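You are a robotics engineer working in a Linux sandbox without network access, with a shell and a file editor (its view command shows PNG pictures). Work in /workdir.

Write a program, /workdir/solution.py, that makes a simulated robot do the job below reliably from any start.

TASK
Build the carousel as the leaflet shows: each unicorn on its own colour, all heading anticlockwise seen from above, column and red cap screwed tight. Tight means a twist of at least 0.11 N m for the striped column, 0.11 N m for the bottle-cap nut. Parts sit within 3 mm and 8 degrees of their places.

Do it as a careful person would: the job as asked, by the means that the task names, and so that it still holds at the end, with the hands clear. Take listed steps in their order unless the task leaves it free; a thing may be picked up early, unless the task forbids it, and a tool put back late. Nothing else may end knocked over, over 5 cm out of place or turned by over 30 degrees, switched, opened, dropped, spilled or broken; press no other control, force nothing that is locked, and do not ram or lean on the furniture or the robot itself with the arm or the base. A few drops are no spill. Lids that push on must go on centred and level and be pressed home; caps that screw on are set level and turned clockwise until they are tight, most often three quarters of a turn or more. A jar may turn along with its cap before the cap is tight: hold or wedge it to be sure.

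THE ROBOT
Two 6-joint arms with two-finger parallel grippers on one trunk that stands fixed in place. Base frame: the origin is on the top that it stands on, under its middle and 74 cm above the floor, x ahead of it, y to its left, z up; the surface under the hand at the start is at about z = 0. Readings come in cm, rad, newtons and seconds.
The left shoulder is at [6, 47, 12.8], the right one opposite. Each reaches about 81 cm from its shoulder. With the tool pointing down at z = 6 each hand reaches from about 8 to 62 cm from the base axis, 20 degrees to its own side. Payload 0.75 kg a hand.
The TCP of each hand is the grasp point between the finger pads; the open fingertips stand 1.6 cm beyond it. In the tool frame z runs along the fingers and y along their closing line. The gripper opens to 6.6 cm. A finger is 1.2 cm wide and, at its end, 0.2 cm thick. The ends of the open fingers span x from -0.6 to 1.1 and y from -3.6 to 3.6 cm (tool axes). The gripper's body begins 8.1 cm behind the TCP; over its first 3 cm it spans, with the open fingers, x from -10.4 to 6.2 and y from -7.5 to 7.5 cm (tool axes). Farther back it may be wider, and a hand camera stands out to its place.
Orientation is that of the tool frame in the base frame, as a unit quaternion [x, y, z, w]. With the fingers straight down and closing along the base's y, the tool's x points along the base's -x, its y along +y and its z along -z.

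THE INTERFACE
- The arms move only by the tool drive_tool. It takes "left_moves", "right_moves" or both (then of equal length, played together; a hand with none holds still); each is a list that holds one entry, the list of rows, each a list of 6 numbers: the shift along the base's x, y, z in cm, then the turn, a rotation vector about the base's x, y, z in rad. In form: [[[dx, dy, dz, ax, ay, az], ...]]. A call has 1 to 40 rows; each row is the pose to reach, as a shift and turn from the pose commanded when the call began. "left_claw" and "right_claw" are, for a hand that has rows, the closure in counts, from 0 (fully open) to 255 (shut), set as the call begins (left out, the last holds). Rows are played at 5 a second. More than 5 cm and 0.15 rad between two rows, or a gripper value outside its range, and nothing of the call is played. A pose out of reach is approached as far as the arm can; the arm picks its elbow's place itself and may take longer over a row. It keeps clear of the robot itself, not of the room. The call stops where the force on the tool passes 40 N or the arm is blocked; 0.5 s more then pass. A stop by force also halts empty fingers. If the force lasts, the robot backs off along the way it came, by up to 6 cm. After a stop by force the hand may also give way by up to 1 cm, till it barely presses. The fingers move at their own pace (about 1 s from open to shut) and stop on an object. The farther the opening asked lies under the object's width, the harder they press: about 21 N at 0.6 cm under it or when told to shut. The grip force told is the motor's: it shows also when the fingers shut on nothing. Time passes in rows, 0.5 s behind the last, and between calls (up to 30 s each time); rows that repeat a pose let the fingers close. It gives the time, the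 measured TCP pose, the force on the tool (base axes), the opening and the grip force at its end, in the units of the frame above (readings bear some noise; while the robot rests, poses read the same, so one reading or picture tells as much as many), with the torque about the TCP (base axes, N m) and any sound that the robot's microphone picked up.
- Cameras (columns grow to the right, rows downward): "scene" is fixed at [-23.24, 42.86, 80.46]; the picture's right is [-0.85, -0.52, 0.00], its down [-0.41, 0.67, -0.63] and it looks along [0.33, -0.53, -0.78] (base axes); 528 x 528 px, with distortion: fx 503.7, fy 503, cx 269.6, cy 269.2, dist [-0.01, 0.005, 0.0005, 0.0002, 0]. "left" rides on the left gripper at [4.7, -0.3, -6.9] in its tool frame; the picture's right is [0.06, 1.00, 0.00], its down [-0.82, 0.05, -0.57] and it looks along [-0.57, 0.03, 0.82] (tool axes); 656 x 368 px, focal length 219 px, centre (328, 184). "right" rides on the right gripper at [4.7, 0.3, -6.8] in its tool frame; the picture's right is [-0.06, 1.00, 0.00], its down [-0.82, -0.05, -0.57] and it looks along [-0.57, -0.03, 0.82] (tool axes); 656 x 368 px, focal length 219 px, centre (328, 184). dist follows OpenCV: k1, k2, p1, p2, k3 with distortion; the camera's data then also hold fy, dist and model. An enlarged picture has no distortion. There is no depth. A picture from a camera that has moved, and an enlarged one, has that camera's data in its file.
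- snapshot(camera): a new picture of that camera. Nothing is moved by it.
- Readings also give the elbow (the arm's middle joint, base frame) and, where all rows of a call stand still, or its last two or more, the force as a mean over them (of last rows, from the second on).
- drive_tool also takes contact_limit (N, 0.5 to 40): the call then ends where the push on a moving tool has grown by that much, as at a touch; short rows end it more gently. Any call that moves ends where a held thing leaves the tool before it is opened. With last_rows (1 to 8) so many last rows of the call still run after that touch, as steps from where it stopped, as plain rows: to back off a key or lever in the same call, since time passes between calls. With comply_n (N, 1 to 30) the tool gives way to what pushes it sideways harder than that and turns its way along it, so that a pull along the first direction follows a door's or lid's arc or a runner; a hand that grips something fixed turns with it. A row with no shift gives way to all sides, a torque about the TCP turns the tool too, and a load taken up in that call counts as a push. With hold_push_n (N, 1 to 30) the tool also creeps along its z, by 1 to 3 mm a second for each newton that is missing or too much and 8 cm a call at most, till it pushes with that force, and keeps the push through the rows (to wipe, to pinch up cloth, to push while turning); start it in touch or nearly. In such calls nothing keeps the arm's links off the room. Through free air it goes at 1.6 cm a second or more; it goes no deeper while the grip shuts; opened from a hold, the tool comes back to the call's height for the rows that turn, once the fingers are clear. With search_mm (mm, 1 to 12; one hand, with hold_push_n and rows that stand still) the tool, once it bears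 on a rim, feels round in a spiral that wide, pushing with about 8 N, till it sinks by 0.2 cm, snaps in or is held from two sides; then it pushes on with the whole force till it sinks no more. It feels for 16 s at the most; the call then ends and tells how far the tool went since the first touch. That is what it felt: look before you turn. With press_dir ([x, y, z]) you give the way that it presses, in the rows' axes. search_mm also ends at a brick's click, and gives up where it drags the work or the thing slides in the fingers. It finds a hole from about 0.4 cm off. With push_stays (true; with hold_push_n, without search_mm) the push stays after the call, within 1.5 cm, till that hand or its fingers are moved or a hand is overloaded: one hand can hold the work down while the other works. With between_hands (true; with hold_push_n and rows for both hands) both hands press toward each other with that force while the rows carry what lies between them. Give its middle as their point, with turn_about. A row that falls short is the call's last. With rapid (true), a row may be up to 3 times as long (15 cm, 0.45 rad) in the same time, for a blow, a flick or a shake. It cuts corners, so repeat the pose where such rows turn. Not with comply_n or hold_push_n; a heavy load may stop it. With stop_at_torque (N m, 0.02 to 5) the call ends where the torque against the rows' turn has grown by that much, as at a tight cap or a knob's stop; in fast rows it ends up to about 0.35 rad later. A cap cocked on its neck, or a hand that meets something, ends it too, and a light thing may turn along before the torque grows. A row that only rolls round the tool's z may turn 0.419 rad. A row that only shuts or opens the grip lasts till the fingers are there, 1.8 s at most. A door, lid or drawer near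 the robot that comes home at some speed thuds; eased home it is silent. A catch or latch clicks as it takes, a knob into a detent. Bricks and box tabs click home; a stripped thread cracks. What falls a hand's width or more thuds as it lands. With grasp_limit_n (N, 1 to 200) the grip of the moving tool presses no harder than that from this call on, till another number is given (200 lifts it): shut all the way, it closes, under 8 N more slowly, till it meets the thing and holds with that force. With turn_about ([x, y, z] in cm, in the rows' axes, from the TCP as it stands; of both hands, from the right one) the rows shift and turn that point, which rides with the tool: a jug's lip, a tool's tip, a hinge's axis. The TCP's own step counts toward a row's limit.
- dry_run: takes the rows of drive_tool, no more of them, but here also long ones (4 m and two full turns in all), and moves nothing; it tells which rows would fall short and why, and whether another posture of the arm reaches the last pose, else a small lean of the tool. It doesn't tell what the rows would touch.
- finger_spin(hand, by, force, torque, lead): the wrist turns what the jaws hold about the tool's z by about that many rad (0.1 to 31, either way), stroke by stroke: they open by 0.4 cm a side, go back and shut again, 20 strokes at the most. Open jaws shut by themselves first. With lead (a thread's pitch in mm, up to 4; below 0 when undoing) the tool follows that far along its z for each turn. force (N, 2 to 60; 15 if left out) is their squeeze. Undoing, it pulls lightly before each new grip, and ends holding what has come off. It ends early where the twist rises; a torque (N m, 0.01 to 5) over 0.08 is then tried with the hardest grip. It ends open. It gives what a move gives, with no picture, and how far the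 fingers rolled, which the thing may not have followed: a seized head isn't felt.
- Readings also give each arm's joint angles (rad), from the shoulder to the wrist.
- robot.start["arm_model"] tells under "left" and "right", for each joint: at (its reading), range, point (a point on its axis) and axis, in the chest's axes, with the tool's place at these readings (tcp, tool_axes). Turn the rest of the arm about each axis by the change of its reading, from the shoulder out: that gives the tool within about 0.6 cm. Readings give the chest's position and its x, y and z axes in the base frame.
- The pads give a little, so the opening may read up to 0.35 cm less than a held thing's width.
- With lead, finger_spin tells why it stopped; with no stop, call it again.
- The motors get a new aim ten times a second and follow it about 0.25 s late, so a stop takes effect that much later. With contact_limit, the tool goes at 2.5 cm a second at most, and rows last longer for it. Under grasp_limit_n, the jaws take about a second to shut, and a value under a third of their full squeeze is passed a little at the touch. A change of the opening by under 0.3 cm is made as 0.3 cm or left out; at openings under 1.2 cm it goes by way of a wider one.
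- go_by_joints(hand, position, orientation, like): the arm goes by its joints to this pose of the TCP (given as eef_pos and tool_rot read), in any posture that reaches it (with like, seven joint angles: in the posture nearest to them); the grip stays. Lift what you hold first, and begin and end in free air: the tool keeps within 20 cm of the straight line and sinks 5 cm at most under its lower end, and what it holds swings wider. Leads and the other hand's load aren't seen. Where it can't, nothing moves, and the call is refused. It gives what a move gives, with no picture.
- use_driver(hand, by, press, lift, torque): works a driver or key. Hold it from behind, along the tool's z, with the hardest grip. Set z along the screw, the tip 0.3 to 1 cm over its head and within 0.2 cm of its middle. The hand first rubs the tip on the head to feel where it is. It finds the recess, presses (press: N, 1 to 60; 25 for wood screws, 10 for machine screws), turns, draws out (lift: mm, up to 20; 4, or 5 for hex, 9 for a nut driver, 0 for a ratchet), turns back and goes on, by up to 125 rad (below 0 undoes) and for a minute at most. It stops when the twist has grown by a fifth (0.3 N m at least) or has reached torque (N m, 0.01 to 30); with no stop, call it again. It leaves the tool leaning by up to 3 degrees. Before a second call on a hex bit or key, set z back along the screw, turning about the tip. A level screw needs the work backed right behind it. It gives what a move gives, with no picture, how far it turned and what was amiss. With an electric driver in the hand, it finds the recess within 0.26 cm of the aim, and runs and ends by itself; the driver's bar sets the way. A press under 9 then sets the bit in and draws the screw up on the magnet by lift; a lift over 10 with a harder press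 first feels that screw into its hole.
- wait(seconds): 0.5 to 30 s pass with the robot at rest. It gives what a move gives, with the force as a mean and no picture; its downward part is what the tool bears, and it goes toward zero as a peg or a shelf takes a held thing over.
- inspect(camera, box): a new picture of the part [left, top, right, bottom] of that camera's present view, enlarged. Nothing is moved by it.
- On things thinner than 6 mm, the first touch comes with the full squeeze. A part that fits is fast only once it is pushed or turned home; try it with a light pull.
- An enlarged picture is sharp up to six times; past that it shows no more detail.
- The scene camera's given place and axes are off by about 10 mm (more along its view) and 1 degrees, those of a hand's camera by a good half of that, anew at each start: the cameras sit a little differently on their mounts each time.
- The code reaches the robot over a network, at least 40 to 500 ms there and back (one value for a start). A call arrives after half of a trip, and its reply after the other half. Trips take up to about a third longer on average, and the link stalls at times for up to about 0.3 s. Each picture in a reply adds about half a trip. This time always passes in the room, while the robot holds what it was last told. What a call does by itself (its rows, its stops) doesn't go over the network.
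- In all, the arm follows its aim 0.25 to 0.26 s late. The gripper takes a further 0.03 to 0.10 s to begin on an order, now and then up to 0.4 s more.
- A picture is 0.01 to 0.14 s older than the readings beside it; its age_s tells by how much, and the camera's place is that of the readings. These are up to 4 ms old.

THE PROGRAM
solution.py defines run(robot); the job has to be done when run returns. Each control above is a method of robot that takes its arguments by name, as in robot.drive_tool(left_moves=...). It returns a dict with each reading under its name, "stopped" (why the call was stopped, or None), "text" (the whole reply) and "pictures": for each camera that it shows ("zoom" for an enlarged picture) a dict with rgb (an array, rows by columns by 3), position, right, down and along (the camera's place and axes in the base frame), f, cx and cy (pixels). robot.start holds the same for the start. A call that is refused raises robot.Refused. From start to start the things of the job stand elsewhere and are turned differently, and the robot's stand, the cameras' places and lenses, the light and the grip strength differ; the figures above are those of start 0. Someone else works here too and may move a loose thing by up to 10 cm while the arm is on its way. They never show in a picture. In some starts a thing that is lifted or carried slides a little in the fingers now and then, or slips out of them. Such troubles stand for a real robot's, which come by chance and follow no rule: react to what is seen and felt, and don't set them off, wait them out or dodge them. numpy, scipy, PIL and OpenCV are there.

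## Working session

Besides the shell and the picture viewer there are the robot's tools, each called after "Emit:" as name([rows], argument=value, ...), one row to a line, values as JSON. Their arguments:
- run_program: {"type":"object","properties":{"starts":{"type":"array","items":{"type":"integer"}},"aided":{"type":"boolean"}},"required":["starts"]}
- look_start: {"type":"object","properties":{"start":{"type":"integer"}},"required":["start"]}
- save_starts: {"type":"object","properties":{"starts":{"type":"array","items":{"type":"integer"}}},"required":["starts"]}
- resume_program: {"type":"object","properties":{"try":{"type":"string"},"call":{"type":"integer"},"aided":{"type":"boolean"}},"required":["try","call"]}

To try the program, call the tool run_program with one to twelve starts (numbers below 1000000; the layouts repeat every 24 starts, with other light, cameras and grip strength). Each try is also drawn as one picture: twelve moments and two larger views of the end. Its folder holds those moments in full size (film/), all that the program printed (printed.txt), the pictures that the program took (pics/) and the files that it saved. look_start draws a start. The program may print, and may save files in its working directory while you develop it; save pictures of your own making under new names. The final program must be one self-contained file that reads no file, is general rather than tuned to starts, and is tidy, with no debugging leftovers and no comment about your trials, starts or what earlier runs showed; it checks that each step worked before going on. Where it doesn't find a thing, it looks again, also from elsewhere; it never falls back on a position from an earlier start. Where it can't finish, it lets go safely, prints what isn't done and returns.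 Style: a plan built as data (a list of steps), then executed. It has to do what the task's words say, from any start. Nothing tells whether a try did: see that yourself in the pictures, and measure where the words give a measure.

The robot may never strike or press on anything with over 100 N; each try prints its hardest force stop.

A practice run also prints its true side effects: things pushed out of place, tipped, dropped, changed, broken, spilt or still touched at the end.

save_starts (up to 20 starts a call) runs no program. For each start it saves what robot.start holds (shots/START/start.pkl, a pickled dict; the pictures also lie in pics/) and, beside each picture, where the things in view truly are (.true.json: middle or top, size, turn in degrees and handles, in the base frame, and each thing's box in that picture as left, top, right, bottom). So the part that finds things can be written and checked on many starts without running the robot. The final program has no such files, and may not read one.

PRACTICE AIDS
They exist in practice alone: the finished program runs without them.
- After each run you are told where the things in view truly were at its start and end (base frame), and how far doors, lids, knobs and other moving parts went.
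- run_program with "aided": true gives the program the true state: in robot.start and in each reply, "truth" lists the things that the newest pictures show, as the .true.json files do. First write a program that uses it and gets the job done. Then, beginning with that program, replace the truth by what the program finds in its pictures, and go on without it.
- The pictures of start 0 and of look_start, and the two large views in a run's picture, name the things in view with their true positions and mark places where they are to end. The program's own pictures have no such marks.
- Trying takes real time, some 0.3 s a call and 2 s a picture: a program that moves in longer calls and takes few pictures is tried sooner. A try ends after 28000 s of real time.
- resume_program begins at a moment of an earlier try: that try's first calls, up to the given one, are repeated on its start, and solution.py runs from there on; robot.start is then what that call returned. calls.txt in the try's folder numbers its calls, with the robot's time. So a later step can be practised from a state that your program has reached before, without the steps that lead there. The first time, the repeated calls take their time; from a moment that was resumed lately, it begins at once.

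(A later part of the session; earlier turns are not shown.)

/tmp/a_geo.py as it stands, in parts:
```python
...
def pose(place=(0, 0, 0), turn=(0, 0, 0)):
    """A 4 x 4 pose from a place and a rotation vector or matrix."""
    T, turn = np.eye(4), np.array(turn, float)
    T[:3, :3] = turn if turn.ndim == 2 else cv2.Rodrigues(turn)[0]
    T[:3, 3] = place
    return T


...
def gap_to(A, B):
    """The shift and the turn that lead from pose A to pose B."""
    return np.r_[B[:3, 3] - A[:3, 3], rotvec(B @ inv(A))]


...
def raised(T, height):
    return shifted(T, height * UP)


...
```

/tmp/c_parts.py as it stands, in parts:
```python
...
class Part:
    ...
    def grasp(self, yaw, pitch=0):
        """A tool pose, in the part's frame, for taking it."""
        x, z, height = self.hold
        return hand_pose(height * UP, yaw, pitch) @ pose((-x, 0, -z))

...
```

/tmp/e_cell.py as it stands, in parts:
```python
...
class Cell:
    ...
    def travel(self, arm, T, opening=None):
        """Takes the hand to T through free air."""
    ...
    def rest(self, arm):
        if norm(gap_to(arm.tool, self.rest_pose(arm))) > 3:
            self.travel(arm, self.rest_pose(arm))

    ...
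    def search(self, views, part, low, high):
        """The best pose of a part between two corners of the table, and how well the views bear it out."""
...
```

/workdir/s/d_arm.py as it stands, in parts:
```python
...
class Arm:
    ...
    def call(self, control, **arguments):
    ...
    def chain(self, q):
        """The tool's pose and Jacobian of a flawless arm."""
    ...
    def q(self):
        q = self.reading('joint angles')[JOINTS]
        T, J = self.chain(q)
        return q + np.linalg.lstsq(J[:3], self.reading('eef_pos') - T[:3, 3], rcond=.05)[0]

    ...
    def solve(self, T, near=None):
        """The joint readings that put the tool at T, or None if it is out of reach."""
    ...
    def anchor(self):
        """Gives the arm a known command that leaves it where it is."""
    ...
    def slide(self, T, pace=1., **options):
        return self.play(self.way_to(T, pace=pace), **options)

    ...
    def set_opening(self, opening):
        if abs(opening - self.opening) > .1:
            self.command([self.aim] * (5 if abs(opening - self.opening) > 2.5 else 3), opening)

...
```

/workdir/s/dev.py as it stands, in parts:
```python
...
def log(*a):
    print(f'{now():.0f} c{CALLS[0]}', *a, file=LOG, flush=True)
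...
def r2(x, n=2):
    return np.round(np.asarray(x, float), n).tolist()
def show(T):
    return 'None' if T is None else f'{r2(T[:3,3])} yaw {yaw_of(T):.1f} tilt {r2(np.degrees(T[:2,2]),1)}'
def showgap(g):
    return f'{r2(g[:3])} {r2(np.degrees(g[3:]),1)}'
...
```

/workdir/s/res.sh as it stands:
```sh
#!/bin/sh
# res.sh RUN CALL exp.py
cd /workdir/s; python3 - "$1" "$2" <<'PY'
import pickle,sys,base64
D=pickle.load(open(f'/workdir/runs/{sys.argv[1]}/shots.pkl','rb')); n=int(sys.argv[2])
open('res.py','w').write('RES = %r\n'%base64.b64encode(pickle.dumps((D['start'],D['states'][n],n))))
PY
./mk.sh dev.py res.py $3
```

```bash
cd /workdir; grep -v -E 'relax|settle|clears_itself' runs/079_start146/log.txt | cut -c1-200 | head -32; grep -c 'NO 0.7' runs/079_start146/log.txt; grep 'NO 0 ' runs/079_start146/log.txt | head -30
```

```text
842 c399 == cap on the stud
842 c457 choose -9.0 None None
842 c457 set_aside False
842 c457 choose -9.0 None None
842 c457 PRINT Trouble: no hand can get at the cap.
842 c457 == recover
854 c462 search canopy 1 [0.78, 0.77] [19.66, 0.09, 13.27] yaw 0.0 tilt [-0.0, 0.4] 
858 c464 search cap 1 [0.0, 0.0] None 
862 c466 search cap 2 [0.76, 0.66] [8.25, 33.77, 0.41] yaw 0.0 tilt [0.4, -0.8] 
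862 c487 choose 1.2 left cap
869 c489 refit cap 1x[#3 sh 0.99 sup 73 d [0.31, -0.46, -0.27] [-1.3, 0.5, 0.0]]
874 c493 refit cap 1x[#4 sh 0.93 sup 69 d [0.01, -0.04, -0.02] [-0.4, -0.7, 0.0]]
878 c495 take left cap grip [0.74, 0.0, 1.8] [-0.59, -0.0, -0.8] F [0.9, 2.0, 0.4] M [-0.27, 0.08, 0.01] open 2.9
880 c497 check_load 1x[#5 sh 1.00 sup 46 d [0.04, -0.0, 0.08] [0.0, -0.7, -0.0]] part [8.66, 33.41, 4.95] yaw -0.2 tilt [-0.2, 0.1] 
890 c500 check_load 1x[#6 sh 0.95 sup 44 d [-0.03, 0.0, 0.05] [0.1, -0.1, -0.1]] part [19.66, 0.01, 21.1] yaw -165.0 tilt [-0.3, 1.0] 
895 c502 watch [13.5, -7.5, 24.6] [0.44, 0.42, -0.79]
895 c503 register True 2x[#7 sh 0.67 sup 103 d [-0.52, 0.06, -0.52] [0.1, 0.0, -0.0]]
895 c504 register True 1x[#8 sh 0.73 sup 162 d [0.12, -0.22, 0.03] [0.1, -0.0, 0.0]]
895 c504 measure 1x[#7,8 sh 0.93 sup 77 d [-0.11, 0.01, 0.19] [-0.5, -1.5, 0.3]] off [-0.02, -0.21, 1.81] [-1.0, -2.0, -74.9]
900 c506 line_up 
904 c508 press_to True to -0.37 at 0.41 F [0.8, 3.0, 2.9] M [-0.28, -0.05, 0.1] open 2.88
904 c509 register True 5x[#9 sh 0.64 sup 75 d [0.43, 0.03, -0.43] [0.4, 0.1, -0.0]]
904 c510 register True 1x[#10 sh 0.72 sup 130 d [0.1, -0.24, 0.06] [0.4, 0.1, -0.0]]
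904 c510 measure 1x[#9,10 sh 0.84 sup 69 d [0.04, -0.03, -0.04] [-0.9, -0.1, 0.6]] off [-0.02, -0.01, 0.36] [-0.4, -2.0, -75.0]
904 c510 gets_home True off [-0.02, -0.01, 0.36] [-0.4, -2.0, -75.0]
904 c510 insert [-0.02, -0.01, 0.36] [-0.4, -2.0, -75.0] F [0.8, 3.0, 2.9] M [-0.28, -0.05, 0.1] open 2.88
915 c514 watch [20.9, -9.3, 24.0] [0.01, 0.56, -0.83]
915 c515 register True 1x[#11 sh 0.78 sup 141 d [-0.06, -0.03, 0.03] [0.1, -0.3, -0.0]]
915 c515 fit_seated 0.79 [-0.01, -0.02, -0.0] [2.1, 0.3, 0.0]
915 c515 check_seat cap 1x[#11 sh 0.79 sup 50 d [-0.01, -0.02, -0.0] [2.1, 0.3, 0.0]] [19.6, -0.13, 18.49] yaw -165.0 tilt [-0.1, -0.2]  base 
915 c515 == cap screwed tight
925 c519 refit cap 1x[#12 sh 0.97 sup 61 d [-0.0, -0.17, 0.26] [0.9, -0.0, 0.0]]
78
842 c429 clears_itself NO 0 [8.4, 33.5, 1.6] [0.36, 0.4, -0.85]
842 c430 clears_itself NO 0 [8.5, 33.5, 1.6] [0.29, 0.45, -0.84]
842 c431 clears_itself NO 0 [8.5, 33.4, 1.6] [0.22, 0.49, -0.84]
842 c432 clears_itself NO 0 [8.6, 33.6, 1.7] [0.23, 0.36, -0.9]
842 c433 clears_itself NO 0 [8.5, 33.6, 1.7] [0.28, 0.32, -0.9]
842 c434 clears_itself NO 0 [8.6, 33.4, 1.6] [0.14, 0.52, -0.84]
842 c435 clears_itself NO 0 [8.4, 33.5, 1.6] [0.41, 0.34, -0.85]
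842 c436 clears_itself NO 0 [8.6, 33.4, 1.6] [0.06, 0.54, -0.84]
842 c437 clears_itself NO 0 [9.1, 33.7, 1.6] [-0.65, -0.0, -0.76]
842 c438 clears_itself NO 0 [8.6, 33.6, 1.7] [0.17, 0.4, -0.9]
842 c439 clears_itself NO 0 [8.9, 33.8, 1.6] [-0.55, -0.02, -0.84]
842 c440 clears_itself NO 0 [9.0, 33.7, 1.6] [-0.63, 0.08, -0.77]
842 c441 clears_itself NO 0 [8.7, 33.4, 1.6] [-0.03, 0.55, -0.83]
842 c442 clears_itself NO 0 [9.0, 33.6, 1.6] [-0.61, 0.16, -0.78]
842 c443 clears_itself NO 0 [8.7, 33.4, 1.6] [-0.11, 0.55, -0.83]
842 c444 clears_itself NO 0 [9.0, 33.6, 1.6] [-0.58, 0.24, -0.78]
842 c445 clears_itself NO 0 [8.9, 33.7, 1.6] [-0.54, 0.05, -0.84]
842 c446 clears_itself NO 0 [8.6, 33.5, 1.7] [0.1, 0.42, -0.9]
842 c447 clears_itself NO 0 [8.7, 33.5, 1.7] [-0.03, 0.45, -0.89]
842 c448 clears_itself NO 0 [8.9, 33.7, 1.6] [-0.52, 0.12, -0.85]
842 c449 clears_itself NO 0 [8.7, 33.5, 1.7] [0.04, 0.44, -0.9]
842 c450 clears_itself NO 0 [9.1, 33.8, 1.6] [-0.64, -0.09, -0.76]
842 c451 clears_itself NO 0 [8.7, 33.5, 1.7] [-0.1, 0.45, -0.89]
842 c452 clears_itself NO 0 [8.4, 33.6, 1.6] [0.46, 0.27, -0.84]
842 c453 clears_itself NO 0 [8.9, 33.8, 1.6] [-0.55, -0.09, -0.83]
842 c454 clears_itself NO 0 [8.9, 33.7, 1.6] [-0.49, 0.18, -0.85]
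842 c455 clears_itself NO 0 [8.9, 33.6, 1.6] [-0.45, 0.24, -0.86]
842 c456 clears_itself NO 0 [8.5, 33.6, 1.7] [0.33, 0.27, -0.9]
842 c457 clears_itself NO 0 [9.0, 33.8, 1.6] [-0.63, -0.17, -0.75]
842 c457 clears_itself NO 0 [8.4, 33.5, 1.6] [0.36, 0.4, -0.85]
```

```bash
cd /workdir/s; cat > ../w/x_dry.py <<'E'
def experiment(c):
    arm=c.arms[0]; part=c.cap
    log('cap',show(part.T),'flaws',r2(arm.flaws,3),'limits',r2(arm.limits))
    seen=set()
    for name,P in (('first',part.T),('upright',pose(part.place)),('z0',pose(part.place*[1,1,0])),('true',pose([8.57,33.3,.1])),('second',pose([8.25,33.77,.41]))):
      for pitch in (15,30,37,45):
        res=[]
        for yaw in range(0,360,24):
            T=P@part.grasp(yaw,pitch); q=arm.solve(T)
            if q is None or arm.solve(raised(T,7),q) is None: continue
            poses = [arm.chain(p)[0] for p in np.linspace(arm.aim, arm.solve(raised(T, 7), q), 12)]
            rows = [gap_to(poses[0], there).tolist() for there in poses[1:] + [arm.chain(q)[0]]]
            t=arm.call('dry_run',left_moves=[rows])['text']
            ok=f'{len(rows)} (' not in t
            res.append(f"{yaw}{'+' if ok else '-'}q2={q[2]:.2f}")
            if not ok and len(seen)<4 and (name,pitch) not in seen: seen.add((name,pitch)); log(name,pitch,yaw,r2(q),t[:600])
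        log(name,pitch,' '.join(res))
E
./res.sh 077_start146 399 ../w/x_dry.py
```

```text
(no output)
```

Emit:
resume_program(try="077_start146", call=399)

```text
start 146: the program ran to its end; ended at 860 s after 237 calls; force stops 0; side effects: none; picture: runs/080_start146/film.png
truly, at the start (base frame, cm): carousel base middle [19.3, 0.0, 3.8], turned -85.0 degrees; wooden spacer middle [-1.8, 22.2, 1.1], turned -110.0 degrees; carousel deck middle [3.9, -25.3, 1.6], turned -70.0 degrees; pink carousel unicorn middle [8.5, 25.7, 4.2], turned -90.0 degrees; yellow carousel unicorn middle [2.5, 25.7, 4.2], turned -90.0 degrees; green carousel unicorn middle [14.5, 25.6, 4.2], turned -90.0 degrees; blue carousel unicorn middle [8.5, 16.7, 4.2], turned -90.0 degrees; purple carousel unicorn middle [14.5, 16.6, 4.2], turned -90.0 degrees; striped canopy middle [22.8, -35.4, 2.9], turned 1.0 degrees; striped column middle [22.6, 16.6, 6.8], turned 90.0 degrees; bottle-cap nut middle [8.3, 33.7, 0.7], turned 132.0 degrees; carousel leaflet middle [43.2, 4.4, 13.3], turned -96.0 degrees; rider board middle [13.1, 21.2, 1.1], turned -90.0 degrees; canopy board middle [12.7, -25.3, 0.3], turned -90.0 degrees
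truly, at the end (base frame, cm): carousel base middle [19.3, 0.1, 3.8], turned -85.0 degrees; carousel deck middle [19.2, 0.0, 5.4], turned -134.0 degrees; pink carousel unicorn middle [15.2, 4.0, 8.3], turned -135.0 degrees; yellow carousel unicorn middle [14.3, -2.5, 8.3], turned -63.0 degrees; green carousel unicorn middle [20.2, -5.4, 8.3], turned 10.0 degrees; blue carousel unicorn middle [24.8, -0.7, 8.3], turned 82.0 degrees; purple carousel unicorn middle [21.7, 5.1, 8.3], turned 154.0 degrees; striped canopy middle [19.3, 0.0, 15.6], turned 16.0 degrees; striped column middle [19.3, 0.1, 12.7], turned 96.0 degrees; bottle-cap nut middle [8.3, 33.7, 0.7], turned 132.0 degrees; rider board middle [13.1, 21.8, 1.1], turned -91.0 degrees; carousel leaflet middle [43.2, 4.4, 13.3], turned -96.0 degrees; canopy board middle [12.7, -25.3, 0.3], turned -90.0 degrees
842 c636 s13 wall 40 peak MB 111
```

```bash
cd /workdir; cut -c1-700 $(ls -d runs/*_start146 | tail -1)/log.txt
```

```text
842 c399 cap [8.58, 33.66, -0.31] yaw 0.0 tilt [3.3, 3.4] flaws [0.005, -0.0, -0.002, -0.013, -0.019, 0.026, 0.0, 0.002, -0.002, -0.004, 0.008, -0.0] limits [[-3.05, 3.05], [-1.82, 1.22], [0.03, 3.11], [-1.9, 1.9], [0.3, 2.2], [-3.05, 3.05]]
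842 c400 first 15 0 [1.67, -0.52, 2.85, -0.28, 0.82, 1.87] left hand would fall short: row 11, 12 (row 11: the arm would meet the robot's body; short by 1.7 cm and 0.122 rad; no clear posture reaches the last pose from here)
842 c413 first 15 0-q2=2.85 24-q2=2.79 48-q2=2.74 72-q2=2.70 96-q2=2.68 144-q2=2.71 168-q2=2.75 192-q2=2.80 216-q2=2.86 240-q2=2.92 264-q2=2.97 288-q2=2.98 312-q2=2.96 336-q2=2.91
842 c414 first 30 0 [2.06, -0.35, 2.83, -0.54, 0.95, 2.44] left hand would fall short: row 10, 11, 12 (row 10: the arm would meet the robot's body; short by 0.3 cm and 0.035 rad; no clear posture reaches the last pose from here)
842 c425 first 30 0-q2=2.83 24-q2=2.72 48-q2=2.63 72-q2=2.56 96-q2=2.53 144-q2=2.58 168-q2=2.65 192-q2=2.74 216-q2=2.86 240-q2=2.98 312-q2=3.07 336-q2=2.95
842 c426 first 37 0 [2.19, -0.24, 2.8, -0.59, 1.02, 2.63] left hand would fall short: row 10, 11, 12 (row 10: the arm would meet the robot's body; short by 0.9 cm and 0.087 rad; no clear posture reaches the last pose from here)
842 c435 first 37 0-q2=2.80 24-q2=2.68 48-q2=2.57 72-q2=2.50 96-q2=2.47 168-q2=2.60 192-q2=2.71 216-q2=2.84 240-q2=2.99 336-q2=2.95
842 c436 first 45 0 [2.3, -0.1, 2.77, -0.63, 1.09, 2.79] left hand would fall short: row 10, 11, 12 (row 10: the arm would meet the robot's body; short by 1.5 cm and 0.209 rad; no clear posture reaches the last pose from here)
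842 c445 first 45 0-q2=2.77 24-q2=2.63 48-q2=2.51 72-q2=2.43 96-q2=2.39 168-q2=2.54 192-q2=2.66 216-q2=2.81 240-q2=2.98 336-q2=2.93
842 c459 upright 15 0-q2=2.81 24-q2=2.75 48-q2=2.70 72-q2=2.67 120-q2=2.66 144-q2=2.69 168-q2=2.73 192-q2=2.79 216-q2=2.85 240-q2=2.90 264-q2=2.94 288-q2=2.95 312-q2=2.92 336-q2=2.87
842 c470 upright 30 0-q2=2.79 24-q2=2.68 48-q2=2.59 72-q2=2.53 144-q2=2.56 168-q2=2.64 192-q2=2.74 216-q2=2.86 240-q2=2.98 312-q2=3.03 336-q2=2.91
842 c481 upright 37 0-q2=2.76 24-q2=2.64 48-q2=2.53 72-q2=2.47 144-q2=2.50 168-q2=2.59 192-q2=2.71 216-q2=2.85 240-q2=3.00 312-q2=3.06 336-q2=2.91
842 c492 upright 45 0-q2=2.73 24-q2=2.59 48-q2=2.47 72-q2=2.40 144-q2=2.44 168-q2=2.54 192-q2=2.67 216-q2=2.83 240-q2=3.00 312-q2=3.07 336-q2=2.89
842 c506 z0 15 0-q2=2.81 24-q2=2.75 48-q2=2.70 72-q2=2.66 120-q2=2.65 144-q2=2.68 168-q2=2.72 192-q2=2.78 216-q2=2.84 240-q2=2.90 264-q2=2.93 288-q2=2.94 312-q2=2.92 336-q2=2.87
842 c518 z0 30 0-q2=2.78 24-q2=2.67 48-q2=2.59 72-q2=2.53 144-q2=2.56 168-q2=2.63 192-q2=2.74 216-q2=2.85 240-q2=2.98 264-q2=3.07 312-q2=3.02 336-q2=2.90
842 c529 z0 37 0-q2=2.76 24-q2=2.63 48-q2=2.53 72-q2=2.47 144-q2=2.50 168-q2=2.59 192-q2=2.71 216-q2=2.84 240-q2=2.99 312-q2=3.05 336-q2=2.90
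842 c540 z0 45 0-q2=2.73 24-q2=2.59 48-q2=2.47 72-q2=2.40 144-q2=2.44 168-q2=2.54 192-q2=2.67 216-q2=2.82 240-q2=3.00 312-q2=3.07 336-q2=2.89
842 c554 true 15 0-q2=2.79 24-q2=2.73 48-q2=2.68 72-q2=2.65 120+q2=2.64 144-q2=2.67 168-q2=2.71 192-q2=2.77 216-q2=2.83 240-q2=2.89 264-q2=2.92 288-q2=2.93 312-q2=2.90 336-q2=2.85
842 c566 true 30 0-q2=2.77 24-q2=2.66 48-q2=2.57 72+q2=2.51 144-q2=2.55 168-q2=2.62 192-q2=2.73 216-q2=2.85 240-q2=2.97 264-q2=3.07 312-q2=3.01 336-q2=2.89
842 c577 true 37 0-q2=2.75 24-q2=2.62 48-q2=2.52 72+q2=2.45 144-q2=2.49 168-q2=2.58 192-q2=2.70 216-q2=2.84 240-q2=2.99 312-q2=3.04 336-q2=2.90
842 c588 true 45 0-q2=2.72 24-q2=2.57 48-q2=2.46 72+q2=2.38 144+q2=2.43 168-q2=2.53 192-q2=2.66 216-q2=2.82 240-q2=2.99 312-q2=3.06 336-q2=2.88
842 c602 second 15 0-q2=2.80 24-q2=2.74 48-q2=2.69 72-q2=2.66 120-q2=2.65 144-q2=2.68 168-q2=2.73 192-q2=2.78 216-q2=2.84 240-q2=2.89 264-q2=2.93 288-q2=2.93 312-q2=2.91 336-q2=2.86
842 c614 second 30 0-q2=2.77 24-q2=2.67 48-q2=2.58 72-q2=2.53 144-q2=2.56 168-q2=2.64 192-q2=2.74 216-q2=2.86 240-q2=2.98 264-q2=3.07 312-q2=3.01 336-q2=2.89
842 c625 second 37 0-q2=2.75 24-q2=2.63 48-q2=2.53 72-q2=2.47 144-q2=2.51 168-q2=2.60 192-q2=2.71 216-q2=2.85 240-q2=3.00 312-q2=3.04 336-q2=2.89
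842 c636 second 45 0-q2=2.72 24-q2=2.58 48-q2=2.47 72-q2=2.40 144-q2=2.45 168-q2=2.54 192-q2=2.68 216-q2=2.83 240-q2=3.00 312-q2=3.05 336-q2=2.88
842 c636 PRINT wall 40 peak MB 111
```

```bash
cd /workdir/s; cat > ../w/x_dry.py <<'E'
def experiment(c):
    arm=c.arms[0]; part=c.cap
    for op in (6.6,4.6,3.0):
     arm.set_opening(op)
     for name,P in (('z0',pose(part.place*[1,1,0])),('true',pose([8.57,33.3,.1]))):
      for pitch in (0,20,37,50):
        res=[]
        for yaw in range(0,216,18):
            T=P@part.grasp(yaw,pitch); q=arm.solve(T)
            if q is None or arm.solve(raised(T,7),q) is None: continue
            poses = [arm.chain(p)[0] for p in np.linspace(arm.aim, arm.solve(raised(T, 7), q), 12)]
            rows = [gap_to(poses[0], there).tolist() for there in poses[1:] + [arm.chain(q)[0]]]
            t=arm.call('dry_run',left_moves=[rows])['text']
            ok=f'{len(rows)} (' not in t
            import re
            m=re.search(r'row ([\d, ]+) \(.*short by (\S+)',t)
            res.append(f"{yaw}{'+' if ok else '-'}"+(f"({m[1].split(',')[0]}:{m[2]})" if m else ''))
        log(op,name,pitch,' '.join(res))
E
./res.sh 077_start146 399 ../w/x_dry.py
```

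```text
(no output)
```

Emit:
resume_program(try="077_start146", call=399)

```text
start 146: the program ran to its end; ended at 863 s after 242 calls; force stops 0; side effects: none; picture: runs/081_start146/film.png
truly, at the start (base frame, cm): carousel base middle [19.3, 0.0, 3.8], turned -85.0 degrees; wooden spacer middle [-1.8, 22.2, 1.1], turned -110.0 degrees; carousel deck middle [3.9, -25.3, 1.6], turned -70.0 degrees; pink carousel unicorn middle [8.5, 25.7, 4.2], turned -90.0 degrees; yellow carousel unicorn middle [2.5, 25.7, 4.2], turned -90.0 degrees; green carousel unicorn middle [14.5, 25.6, 4.2], turned -90.0 degrees; blue carousel unicorn middle [8.5, 16.7, 4.2], turned -90.0 degrees; purple carousel unicorn middle [14.5, 16.6, 4.2], turned -90.0 degrees; striped canopy middle [22.8, -35.4, 2.9], turned 1.0 degrees; striped column middle [22.6, 16.6, 6.8], turned 90.0 degrees; bottle-cap nut middle [8.3, 33.7, 0.7], turned 132.0 degrees; carousel leaflet middle [43.2, 4.4, 13.3], turned -96.0 degrees; rider board middle [13.1, 21.2, 1.1], turned -90.0 degrees; canopy board middle [12.7, -25.3, 0.3], turned -90.0 degrees
truly, at the end (base frame, cm): carousel base middle [19.3, 0.1, 3.8], turned -85.0 degrees; carousel deck middle [19.2, 0.0, 5.4], turned -134.0 degrees; pink carousel unicorn middle [15.2, 4.0, 8.3], turned -135.0 degrees; yellow carousel unicorn middle [14.3, -2.5, 8.3], turned -63.0 degrees; green carousel unicorn middle [20.2, -5.4, 8.3], turned 10.0 degrees; blue carousel unicorn middle [24.8, -0.7, 8.3], turned 82.0 degrees; purple carousel unicorn middle [21.7, 5.1, 8.3], turned 154.0 degrees; striped canopy middle [19.3, 0.0, 15.6], turned 16.0 degrees; striped column middle [19.3, 0.1, 12.7], turned 96.0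 degrees; bottle-cap nut middle [8.3, 33.7, 0.7], turned 132.0 degrees; rider board middle [13.1, 21.8, 1.1], turned -91.0 degrees; carousel leaflet middle [43.2, 4.4, 13.3], turned -96.0 degrees; canopy board middle [12.7, -25.3, 0.3], turned -90.0 degrees
857 c641 s13 wall 39 peak MB 110
```

```bash
cd /workdir; cut -c1-300 $(ls -d runs/*_start146 | tail -1)/log.txt
```

```text
842 c410 6.6 z0 0 0-(11:1.1) 18-(11:1.4) 36-(11:1.4) 54-(11:1.3) 72-(11:0.6) 90-(11:1.2) 126-(12:6.4) 144-(11:0.5) 162-(11:0.7) 180-(11:1.4) 198-(11:1.4)
842 c421 6.6 z0 20 0-(11:1.5) 18-(11:1.7) 36-(11:1.4) 54-(11:1.1) 72-(12:7.1) 90-(11:1.0) 126-(12:3.8) 144-(12:6.9) 162-(11:0.4) 180-(11:0.9) 198-(11:1.1)
842 c430 6.6 z0 37 0-(10:0.6) 18-(10:0.4) 36-(11:1.4) 54-(11:1.1) 72-(12:6.2) 144-(12:6.8) 162-(12:7.0) 180-(11:0.8) 198-(11:0.9)
842 c439 6.6 z0 50 0-(10:1.6) 18-(10:0.9) 36-(11:1.6) 54-(11:1.0) 72-(12:5.9) 144-(12:5.1) 162-(12:7.0) 180-(11:1.1) 198-(11:1.6)
842 c450 6.6 true 0 0-(11:0.8) 18-(11:1.1) 36-(11:1.1) 54-(11:0.9) 72-(12:7.0) 90-(11:1.1) 126-(12:5.7) 144-(12:7.0) 162-(11:0.3) 180-(11:1.1) 198-(11:1.1)
842 c461 6.6 true 20 0-(11:1.1) 18-(11:1.3) 36-(11:1.0) 54-(11:0.7) 72-(12:5.1) 90-(11:1.0) 126+ 144-(12:6.2) 162-(12:7.0) 180-(11:0.5) 198-(11:0.8)
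842 c470 6.6 true 37 0-(11:1.7) 18-(11:1.7) 36-(11:0.9) 54-(11:0.6) 72+ 144-(12:3.9) 162-(12:6.4) 180-(11:0.3) 198-(11:0.6)
842 c479 6.6 true 50 0-(10:1.1) 18-(10:0.5) 36-(11:1.0) 54-(11:0.6) 72+ 144+ 162-(12:6.0) 180-(11:0.5) 198-(11:0.8)
850 c491 4.6 z0 0 0-(11:0.4) 18-(11:0.4) 36-(11:0.5) 54-(11:0.5) 72-(12:7.0) 90-(11:1.1) 126-(12:5.7) 144-(12:6.5) 162-(12:7.0) 180-(11:0.5) 198-(11:0.4)
850 c502 4.6 z0 20 0-(11:0.7) 18-(11:0.7) 36-(11:0.3) 54-(12:7.0) 72-(12:5.0) 90-(11:0.2) 126+ 144-(12:5.1) 162-(12:5.5) 180-(12:6.8) 198-(12:7.0)
850 c511 4.6 z0 37 0-(11:1.4) 18-(11:1.0) 36-(12:6.9) 54-(12:6.4) 72+ 144+ 162-(12:4.8) 180-(12:6.4) 198-(12:6.8)
850 c520 4.6 z0 50 0-(10:0.9) 18-(11:1.4) 36-(12:6.9) 54+ 72+ 144+ 162-(12:4.1) 180-(12:6.7) 198-(12:7.0)
850 c531 4.6 true 0 0-(12:7.0) 18-(12:7.0) 36-(12:7.0) 54-(12:7.0) 72-(12:6.2) 90-(11:0.3) 126-(12:4.9) 144-(12:5.7) 162-(12:6.5) 180-(12:7.0) 198-(12:7.0)
850 c542 4.6 true 20 0-(11:0.4) 18-(12:7.0) 36-(12:6.8) 54-(12:6.4) 72+ 90-(11:0.3) 126+ 144-(12:4.1) 162-(12:4.8) 180-(12:6.2) 198-(12:6.5)
850 c551 4.6 true 37 0-(11:0.7) 18-(11:0.5) 36-(12:6.3) 54+ 72+ 144+ 162-(12:3.6) 180-(12:5.7) 198-(12:6.4)
850 c560 4.6 true 50 0-(10:0.4) 18-(11:0.8) 36-(12:5.7) 54+ 72+ 144+ 162+ 180-(12:6.0) 198-(12:6.8)
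857 c572 3.0 z0 0 0-(12:6.4) 18-(12:6.2) 36-(12:6.4) 54-(12:6.7) 72-(12:6.2) 90-(11:0.3) 126-(12:4.9) 144-(12:5.2) 162-(12:6.2) 180-(12:6.7) 198-(12:6.2)
857 c583 3.0 z0 20 0-(12:6.9) 18-(12:6.6) 36-(12:5.8) 54-(12:5.4) 72-(12:2.4) 90-(11:0.2) 126+ 144-(12:3.2) 162-(12:3.9) 180-(12:5.1) 198-(12:5.5)
857 c592 3.0 z0 37 0-(11:0.5) 18-(12:6.9) 36-(12:4.9) 54+ 72+ 144+ 162-(12:2.5) 180-(12:4.5) 198-(12:6.1)
857 c601 3.0 z0 50 0-(11:1.6) 18-(11:0.3) 36-(12:4.1) 54+ 72+ 144+ 162+ 180-(12:3.7) 198-(12:6.7)
857 c612 3.0 true 0 0-(12:5.7) 18-(12:5.5) 36-(12:5.7) 54-(12:5.9) 72-(12:5.5) 90-(11:0.3) 126-(12:4.2) 144-(12:4.7) 162-(12:5.7) 180-(12:5.9) 198-(12:5.4)
857 c623 3.0 true 20 0-(12:6.5) 18-(12:5.9) 36-(12:4.9) 54-(12:4.1) 72+ 90-(11:0.3) 126+ 144+ 162-(12:2.8) 180-(12:4.2) 198-(12:4.9)
857 c632 3.0 true 37 0-(12:6.9) 18-(12:6.2) 36-(12:3.2) 54+ 72+ 144+ 162+ 180-(12:2.7) 198-(12:5.6)
857 c641 3.0 true 50 0-(11:0.7) 18-(12:6.4) 36+ 54+ 72+ 144+ 162+ 180-(12:3.0) 198-(12:6.2)
857 c641 PRINT wall 39 peak MB 110
```

```bash
cd /workdir; grep -E 'settle|refit|take|choose' runs/079_start146/log.txt | cut -c1-200 | head -12; grep -E "c4(6[6-9]|7.|8[0-7]) clears" runs/079_start146/log.txt | cut -c1-100 | tail -22;  for r in 062_start122 062_start124 077_start148; do echo $r; awk '/== cap on/{f=1} f' runs/$r/log.txt | grep -E 'settle|refit|take|choose|Trouble' | cut -c1-200 | head -8; awk '/== cap on/{f=1} f' runs/$r/log.txt | grep -c clears; done
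```

```text
842 c457 choose -9.0 None None
842 c457 choose -9.0 None None
862 c487 choose 1.2 left cap
869 c489 refit cap 1x[#3 sh 0.99 sup 73 d [0.31, -0.46, -0.27] [-1.3, 0.5, 0.0]]
874 c492 settle n1 [-0.03, -0.22, 0.14] [-0.4, 0.1, -0.1]
874 c493 refit cap 1x[#4 sh 0.93 sup 69 d [0.01, -0.04, -0.02] [-0.4, -0.7, 0.0]]
876 c494 settle n1 [0.05, -0.1, -0.05] [-0.5, 0.1, 0.2]
878 c495 take left cap grip [0.74, 0.0, 1.8] [-0.59, -0.0, -0.8] F [0.9, 2.0, 0.4] M [-0.27, 0.08, 0.01] open 2.9
892 c501 settle n1 [-0.04, -0.07, 0.03] [-0.0, 0.1, 0.0]
900 c506 settle n2 [0.11, -0.02, 0.12] [-0.2, 0.1, 0.1]
925 c519 refit cap 1x[#12 sh 0.97 sup 61 d [-0.0, -0.17, 0.26] [0.9, -0.0, 0.0]]
930 c522 settle n1 [-0.06, -0.05, -0.35] [0.3, -0.1, -0.0]
862 c467 clears_itself NO 0.7 [8.5, 33.7, 2.4] [-0.5, 0.12, -0.86]
862 c468 clears_itself NO 0.7 [8.1, 33.6, 2.4] [0.33, 0.38, -0.86]
862 c469 clears_itself NO 0.7 [8.6, 33.7, 2.3] [-0.61, 0.05, -0.79]
862 c470 clears_itself NO 0.7 [8.0, 33.5, 2.3] [0.46, 0.4, -0.8]
862 c471 clears_itself NO 0.7 [8.6, 33.7, 2.3] [-0.59, 0.14, -0.79]
862 c472 clears_itself NO 0.7 [8.1, 33.5, 2.4] [0.27, 0.43, -0.86]
862 c473 clears_itself NO 0.7 [8.0, 33.5, 2.3] [0.4, 0.46, -0.8]
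862 c474 clears_itself NO 0.7 [8.6, 33.6, 2.3] [-0.57, 0.22, -0.79]
862 c475 clears_itself NO 0.7 [8.5, 33.7, 2.4] [-0.48, 0.18, -0.86]
862 c476 clears_itself NO 0.7 [8.1, 33.4, 2.3] [0.33, 0.51, -0.79]
862 c477 clears_itself NO 0.7 [8.6, 33.6, 2.3] [-0.54, 0.29, -0.79]
862 c478 clears_itself NO 0.7 [8.1, 33.4, 2.3] [0.26, 0.55, -0.79]
862 c479 clears_itself NO 0.7 [8.5, 33.6, 2.4] [-0.45, 0.25, -0.86]
862 c480 clears_itself NO 0.7 [8.6, 33.5, 2.3] [-0.49, 0.36, -0.79]
862 c481 clears_itself NO 0.7 [8.2, 33.4, 2.3] [0.18, 0.58, -0.79]
862 c482 clears_itself NO 0.7 [8.1, 33.6, 2.4] [0.38, 0.33, -0.86]
862 c483 clears_itself NO 0.7 [8.5, 33.5, 2.3] [-0.44, 0.43, -0.79]
862 c484 clears_itself NO 0.7 [8.0, 33.5, 2.3] [0.5, 0.33, -0.8]
862 c485 clears_itself NO 0.7 [8.5, 33.7, 2.4] [-0.5, 0.05, -0.86]
862 c486 clears_itself NO 0.7 [8.6, 33.8, 2.3] [-0.61, -0.03, -0.79]
062_start122
965 c430 choose 2.0 left cap
974 c433 refit cap 1x[#101 sh 0.97 sup 72 d [-0.02, -0.38, 0.35] [3.8, -6.6, 0.1]]
982 c437 settle n2 [0.12, -0.11, -0.09] [-0.2, 0.1, 0.1]
982 c438 refit cap 1x[#102 sh 0.88 sup 65 d [0.04, -0.09, -0.07] [-0.1, 1.0, -0.0]]
984 c439 settle n1 [-0.0, -0.08, 0.05] [-0.1, -0.1, -0.1]
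986 c440 take left cap grip [0.85, 0.0, 1.83] [-0.6, -0.0, -0.8] F [0.2, -1.9, -0.1] M [-0.12, -0.04, -0.04] open 2.91
1000 c446 settle n1 [-0.04, 0.04, 0.09] [-0.0, 0.2, -0.0]
1006 c450 settle n1 [0.03, 0.03, -0.11] [0.3, -0.3, -0.1]
5
062_start124
944 c445 choose 3.8 left cap
949 c447 refit cap 1x[#105 sh 0.93 sup 58 d [0.21, 0.04, 0.64] [-3.7, -1.9, -0.0]]
954 c450 settle n1 [0.02, -0.05, 0.09] [-0.2, -0.2, -0.0]
954 c451 refit cap 1x[#106 sh 0.97 sup 62 d [-0.0, 0.01, -0.03] [-2.9, 1.9, -0.1]]
962 c458 settle n7 [0.01, -0.15, 1.89] [0.9, -1.1, -0.7] q [1.29, -0.52, 2.72, -0.01, 0.88, -0.53]
962 c458 take FAILED the left hand does not get to its place 
962 c458 PRINT Trouble: the left hand does not get to its place.
976 c470 choose 2.4 left cap
3
077_start148
1003 c449 choose 3.4 left cap
1008 c451 refit cap 1x[#108 sh 0.81 sup 51 d [0.15, -0.01, 0.55] [-2.0, 0.5, -0.0]]
1015 c455 settle n2 [0.06, 0.01, -0.12] [0.0, -0.1, 0.1]
1015 c456 refit cap 1x[#109 sh 0.83 sup 54 d [0.0, -0.0, -0.0] [-3.2, 0.7, -0.1]]
1022 c462 settle n6 [-0.1, 0.34, 2.29] [1.6, -0.1, -0.1] q [1.31, -0.54, 2.72, -0.03, 0.92, -0.49]
1022 c462 take FAILED the left hand does not get to its place 
1022 c462 PRINT Trouble: the left hand does not get to its place.
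1036 c476 choose 2.4 left cap
6
```

```bash
cd /workdir/s; cat > ../w/x_dry.py <<'E'
def experiment(c):
    arm=c.arms[0]; part=c.cap
    part.T=pose([8.57,33.3,.1])
    for yaw,pitch in ((180,37),(152,37),(64,37),(120,15),(200,30),(0,15)):
        T=part.T@part.grasp(yaw,pitch); q=arm.solve(T)
        if q is None: log(yaw,pitch,'no'); continue
        try:
            arm.set_opening(4.6)
            poses = [arm.chain(p)[0] for p in np.linspace(arm.aim, arm.solve(raised(T, 7), q), 12)]
            rows = [gap_to(poses[0], there).tolist() for there in poses[1:] + [arm.chain(q)[0]]]
            log(yaw,pitch,r2(q),'far:',arm.call('dry_run',left_moves=[rows])['text'][:200])
            c.travel(arm,raised(T,7))
            log('  at',showgap(gap_to(T,arm.tool)))
            A=arm.chain(arm.aim)[0]
            log('  near:',arm.call('dry_run',left_moves=[[gap_to(A,arm.chain(q)[0]).tolist()]])['text'][:200])
            log('  fine:',arm.call('dry_run',left_moves=[[gap_to(A,raised(arm.chain(q)[0],z)).tolist() for z in range(6,-1,-1)]])['text'][:200])
            arm.slide(T,1)
            log('  real',showgap(gap_to(T,arm.tool)),arm.readings['text'][:200].replace('\n','|'))
            arm.anchor()
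            arm.slide(raised(T,7),1)
            c.rest(arm)
        except Trouble as t: log('T',t); arm.anchor(); c.rest(arm)
E
./res.sh 077_start146 399 ../w/x_dry.py
```

```text
(no output)
```

Emit:
resume_program(try="077_start146", call=399)

```text
start 146: the program ran to its end; ended at 944 s after 55 calls; force stops 0; side effects: none; picture: runs/082_start146/film.png
truly, at the start (base frame, cm): carousel base middle [19.3, 0.0, 3.8], turned -85.0 degrees; wooden spacer middle [-1.8, 22.2, 1.1], turned -110.0 degrees; carousel deck middle [3.9, -25.3, 1.6], turned -70.0 degrees; pink carousel unicorn middle [8.5, 25.7, 4.2], turned -90.0 degrees; yellow carousel unicorn middle [2.5, 25.7, 4.2], turned -90.0 degrees; green carousel unicorn middle [14.5, 25.6, 4.2], turned -90.0 degrees; blue carousel unicorn middle [8.5, 16.7, 4.2], turned -90.0 degrees; purple carousel unicorn middle [14.5, 16.6, 4.2], turned -90.0 degrees; striped canopy middle [22.8, -35.4, 2.9], turned 1.0 degrees; striped column middle [22.6, 16.6, 6.8], turned 90.0 degrees; bottle-cap nut middle [8.3, 33.7, 0.7], turned 132.0 degrees; carousel leaflet middle [43.2, 4.4, 13.3], turned -96.0 degrees; rider board middle [13.1, 21.2, 1.1], turned -90.0 degrees; canopy board middle [12.7, -25.3, 0.3], turned -90.0 degrees
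truly, at the end (base frame, cm): carousel base middle [19.3, 0.1, 3.8], turned -85.0 degrees; carousel deck middle [19.2, 0.0, 5.4], turned -134.0 degrees; pink carousel unicorn middle [15.2, 4.0, 8.3], turned -135.0 degrees; yellow carousel unicorn middle [14.3, -2.5, 8.3], turned -63.0 degrees; green carousel unicorn middle [20.2, -5.4, 8.3], turned 10.0 degrees; blue carousel unicorn middle [24.8, -0.7, 8.3], turned 82.0 degrees; purple carousel unicorn middle [21.7, 5.1, 8.3], turned 154.0 degrees; striped canopy middle [19.3, 0.0, 15.6], turned 16.0 degrees; striped column middle [19.3, 0.1, 12.7], turned 96.0 degrees; bottle-cap nut middle [8.3, 33.7, 0.7], turned 132.0 degrees; canopy board middle [12.7, -25.3, 0.3], turned -90.0 degrees; rider board middle [13.1, 21.8, 1.1], turned -91.0 degrees; carousel leaflet middle [43.2, 4.4, 13.3], turned -96.0 degrees
944 c454 s13 wall 65 peak MB 115
```

```bash
cd /workdir; cut -c1-330 $(ls -d runs/*_start146 | tail -1)/log.txt
```

```text
844 c401 180 37 [0.74, -0.07, 2.64, 0.48, 1.15, -2.75] far: left hand would fall short: row 12 (row 12: the arm would meet the robot's body; short by 5.7 cm and 0.0 rad; no clear posture reaches the last pose from here; it does with the tool turned by [0.209, 
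848 c402   at [0.29, -0.07, 7.0] [-0.2, -0.4, 0.0]
848 c403   near: left hand would fall short: row 1 (row 1: the arm would meet the robot's body; short by 5.5 cm and 0.0 rad; no clear posture reaches the last pose from here; it does with the tool turned by [0.209, 0.
848 c404   fine: left hand would fall short: row 2, 3, 4, 5, 6, 7 (row 2: the arm would meet the robot's body; short by 0.7 cm and 0.0 rad; no clear posture reaches the last pose from here; it does with the tool turne
849 c405   real [0.46, -0.08, 5.29] [-0.4, -0.9, 0.1] time: 849.2|left_eef_pos: [9.03, 33.29, 7.58]|left_tool_rot: [0.947, -0.01, -0.321, 0.007]|left_wrist_force: [1.3, -0.2, 6.9]|left_wrist_torque: [0.2, 0.23, -0.15]|left_opening: 4.61|left_grasp_force:
857 c409 152 37 [0.96, 0.02, 2.52, 0.31, 1.23, -2.89] far: every row is in reach
864 c411   at [0.19, -0.18, 7.05] [-0.3, -0.3, -0.1]
864 c412   near: every row is in reach
864 c413   fine: every row is in reach
867 c414   real [0.23, -0.18, 0.03] [-0.6, -0.4, -0.2] time: 866.6|left_eef_pos: [8.78, 33.1, 2.33]|left_tool_rot: [0.916, -0.239, -0.316, -0.069]|left_wrist_force: [-0.5, -0.8, -1.7]|left_wrist_torque: [-0.12, -0.2, -0.06]|left_opening: 4.61|left_grasp_f
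877 c419 64 37 [1.68, 0.05, 2.47, -0.2, 1.26, 2.91] far: every row is in reach
883 c421   at [0.01, -0.09, 7.03] [-0.1, 0.1, 0.2]
883 c422   near: every row is in reach
883 c423   fine: every row is in reach
886 c424   real [-0.08, -0.18, 0.14] [-0.7, 0.3, 0.1] time: 886.2|left_eef_pos: [8.25, 33.27, 2.38]|left_tool_rot: [-0.498, 0.806, 0.179, 0.264]|left_wrist_force: [1.5, 3.5, -2.4]|left_wrist_torque: [-0.31, 0.16, -0.01]|left_opening: 4.61|left_grasp_forc
896 c429 120 15 [1.29, -0.25, 2.64, 0.09, 1.02, -2.97] far: every row is in reach
904 c431   at [0.05, -0.21, 7.08] [-0.0, 0.0, -0.2]
904 c432   near: every row is in reach
904 c433   fine: every row is in reach
906 c434   real [0.06, -0.13, 0.07] [-0.3, -0.3, 0.0] time: 906.4|left_eef_pos: [8.34, 33.59, 2.25]|left_tool_rot: [0.855, -0.5, -0.122, -0.066]|left_wrist_force: [0.6, 0.9, 1.7]|left_wrist_torque: [0.15, 0.15, 0.0]|left_opening: 4.61|left_grasp_force: 0
917 c439 200 30 [0.69, -0.27, 2.77, 0.55, 1.02, -2.5] far: left hand would fall short: row 12 (row 12: the arm would meet the robot's body; short by 6.5 cm and 0.0 rad; no clear posture reaches the last pose from here; it does with the tool turned by [0.419, 
922 c440   at [0.09, 0.03, 7.03] [-0.1, -0.2, -0.3]
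922 c441   near: left hand would fall short: row 1 (row 1: the arm would meet the robot's body; short by 6.1 cm and 0.0 rad; no clear posture reaches the last pose from here; it does with the tool turned by [0.419, 0.
922 c442   fine: left hand would fall short: row 2, 3, 4, 5, 6, 7 (row 2: the arm would meet the robot's body; short by 1.1 cm and 0.0 rad; no clear posture reaches the last pose from here; it does with the tool turne
924 c443   real [0.21, 0.06, 6.31] [-0.1, -0.6, -0.3] time: 923.8|left_eef_pos: [8.6, 33.51, 8.55]|left_tool_rot: [0.951, 0.155, -0.262, 0.047]|left_wrist_force: [0.5, -0.1, 7.5]|left_wrist_torque: [0.23, 0.26, -0.18]|left_opening: 4.61|left_grasp_force:
931 c447 0 15 [1.75, -0.44, 2.79, -0.33, 0.89, 1.96] far: left hand would fall short: row 11, 12 (row 11: the arm would meet the robot's body; short by 0.3 cm and 0.017 rad; no clear posture reaches the last pose from here)
936 c448   at [-0.1, -0.17, 7.13] [-0.3, 0.3, -0.0]
936 c449   near: left hand would fall short: row 1 (row 1: the arm would meet the robot's body; short by 7.1 cm and 0.0 rad; no clear posture reaches the last pose from here)
936 c450   fine: left hand would fall short: row 1, 2, 3, 4, 5, 6, 7 (row 1: the arm would meet the robot's body; short by 1.2 cm and 0.017 rad; no clear posture reaches the last pose from here)
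937 c451   real [-0.09, -0.15, 7.1] [-0.3, 0.3, -0.1] time: 937.3|left_eef_pos: [8.47, 33.69, 9.1]|left_tool_rot: [0.006, 0.992, 0.012, 0.125]|left_wrist_force: [-0.4, -9.5, 2.7]|left_wrist_torque: [0.32, -0.04, 0.07]|left_opening: 4.61|left_grasp_force:
944 c454 PRINT wall 65 peak MB 115
```

```bash
cd /workdir; for r in runs/06[23]_* runs/077_*; do echo -n "$(basename $r) "; awk '/== /{s=$4} /clears_itself NO/{n[s]++} END{for(k in n) printf "%s:%d ",k,n[k]; print ""}' $r/log.txt; done | grep ':'; grep -h PRINT runs/06[23]_*/log.txt runs/077_*/log.txt | grep Trouble | sed -E 's/.*PRINT //' | sort | uniq -c | sort -rn
```

```text
062_start121 cap:34 fourth:2 second:1 
062_start122 cap:5 
062_start124 recover:3 
062_start127 second:1 
062_start130 cap:17 second:1 recover:11 
062_start143 fourth:1 second:1 
063_start131 cap:1 
063_start132 third:1 
063_start134 cap:8 
063_start135 first:1 
063_start136 first:2 
063_start137 cap:1 
063_start141 first:1 
077_start142 first:1 
077_start144 third:1 second:19 
077_start145 cap:77 fourth:3 third:1 second:5 
077_start146 cap:58 recover:20 
077_start147 first:1 second:1 
077_start148 cap:1 recover:5 
077_start149 fourth:2 third:15 
077_start150 cap:7 
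077_start154 first:1 cap:8 second:1 
      5 Trouble: the right hand met something.
      4 Trouble: the carousel is not where it was.
      4 Trouble: the cap is not where it was.
      3 Trouble: the left hand does not get to its place.
      2 Trouble: the deck slipped out of the right hand.
      1 Trouble: the deck is not where it was.
      1 Trouble: the cap does not sit in its place.
      1 Trouble: the canopy is not where it was.
      1 Trouble: no hand can get at the cap.
```

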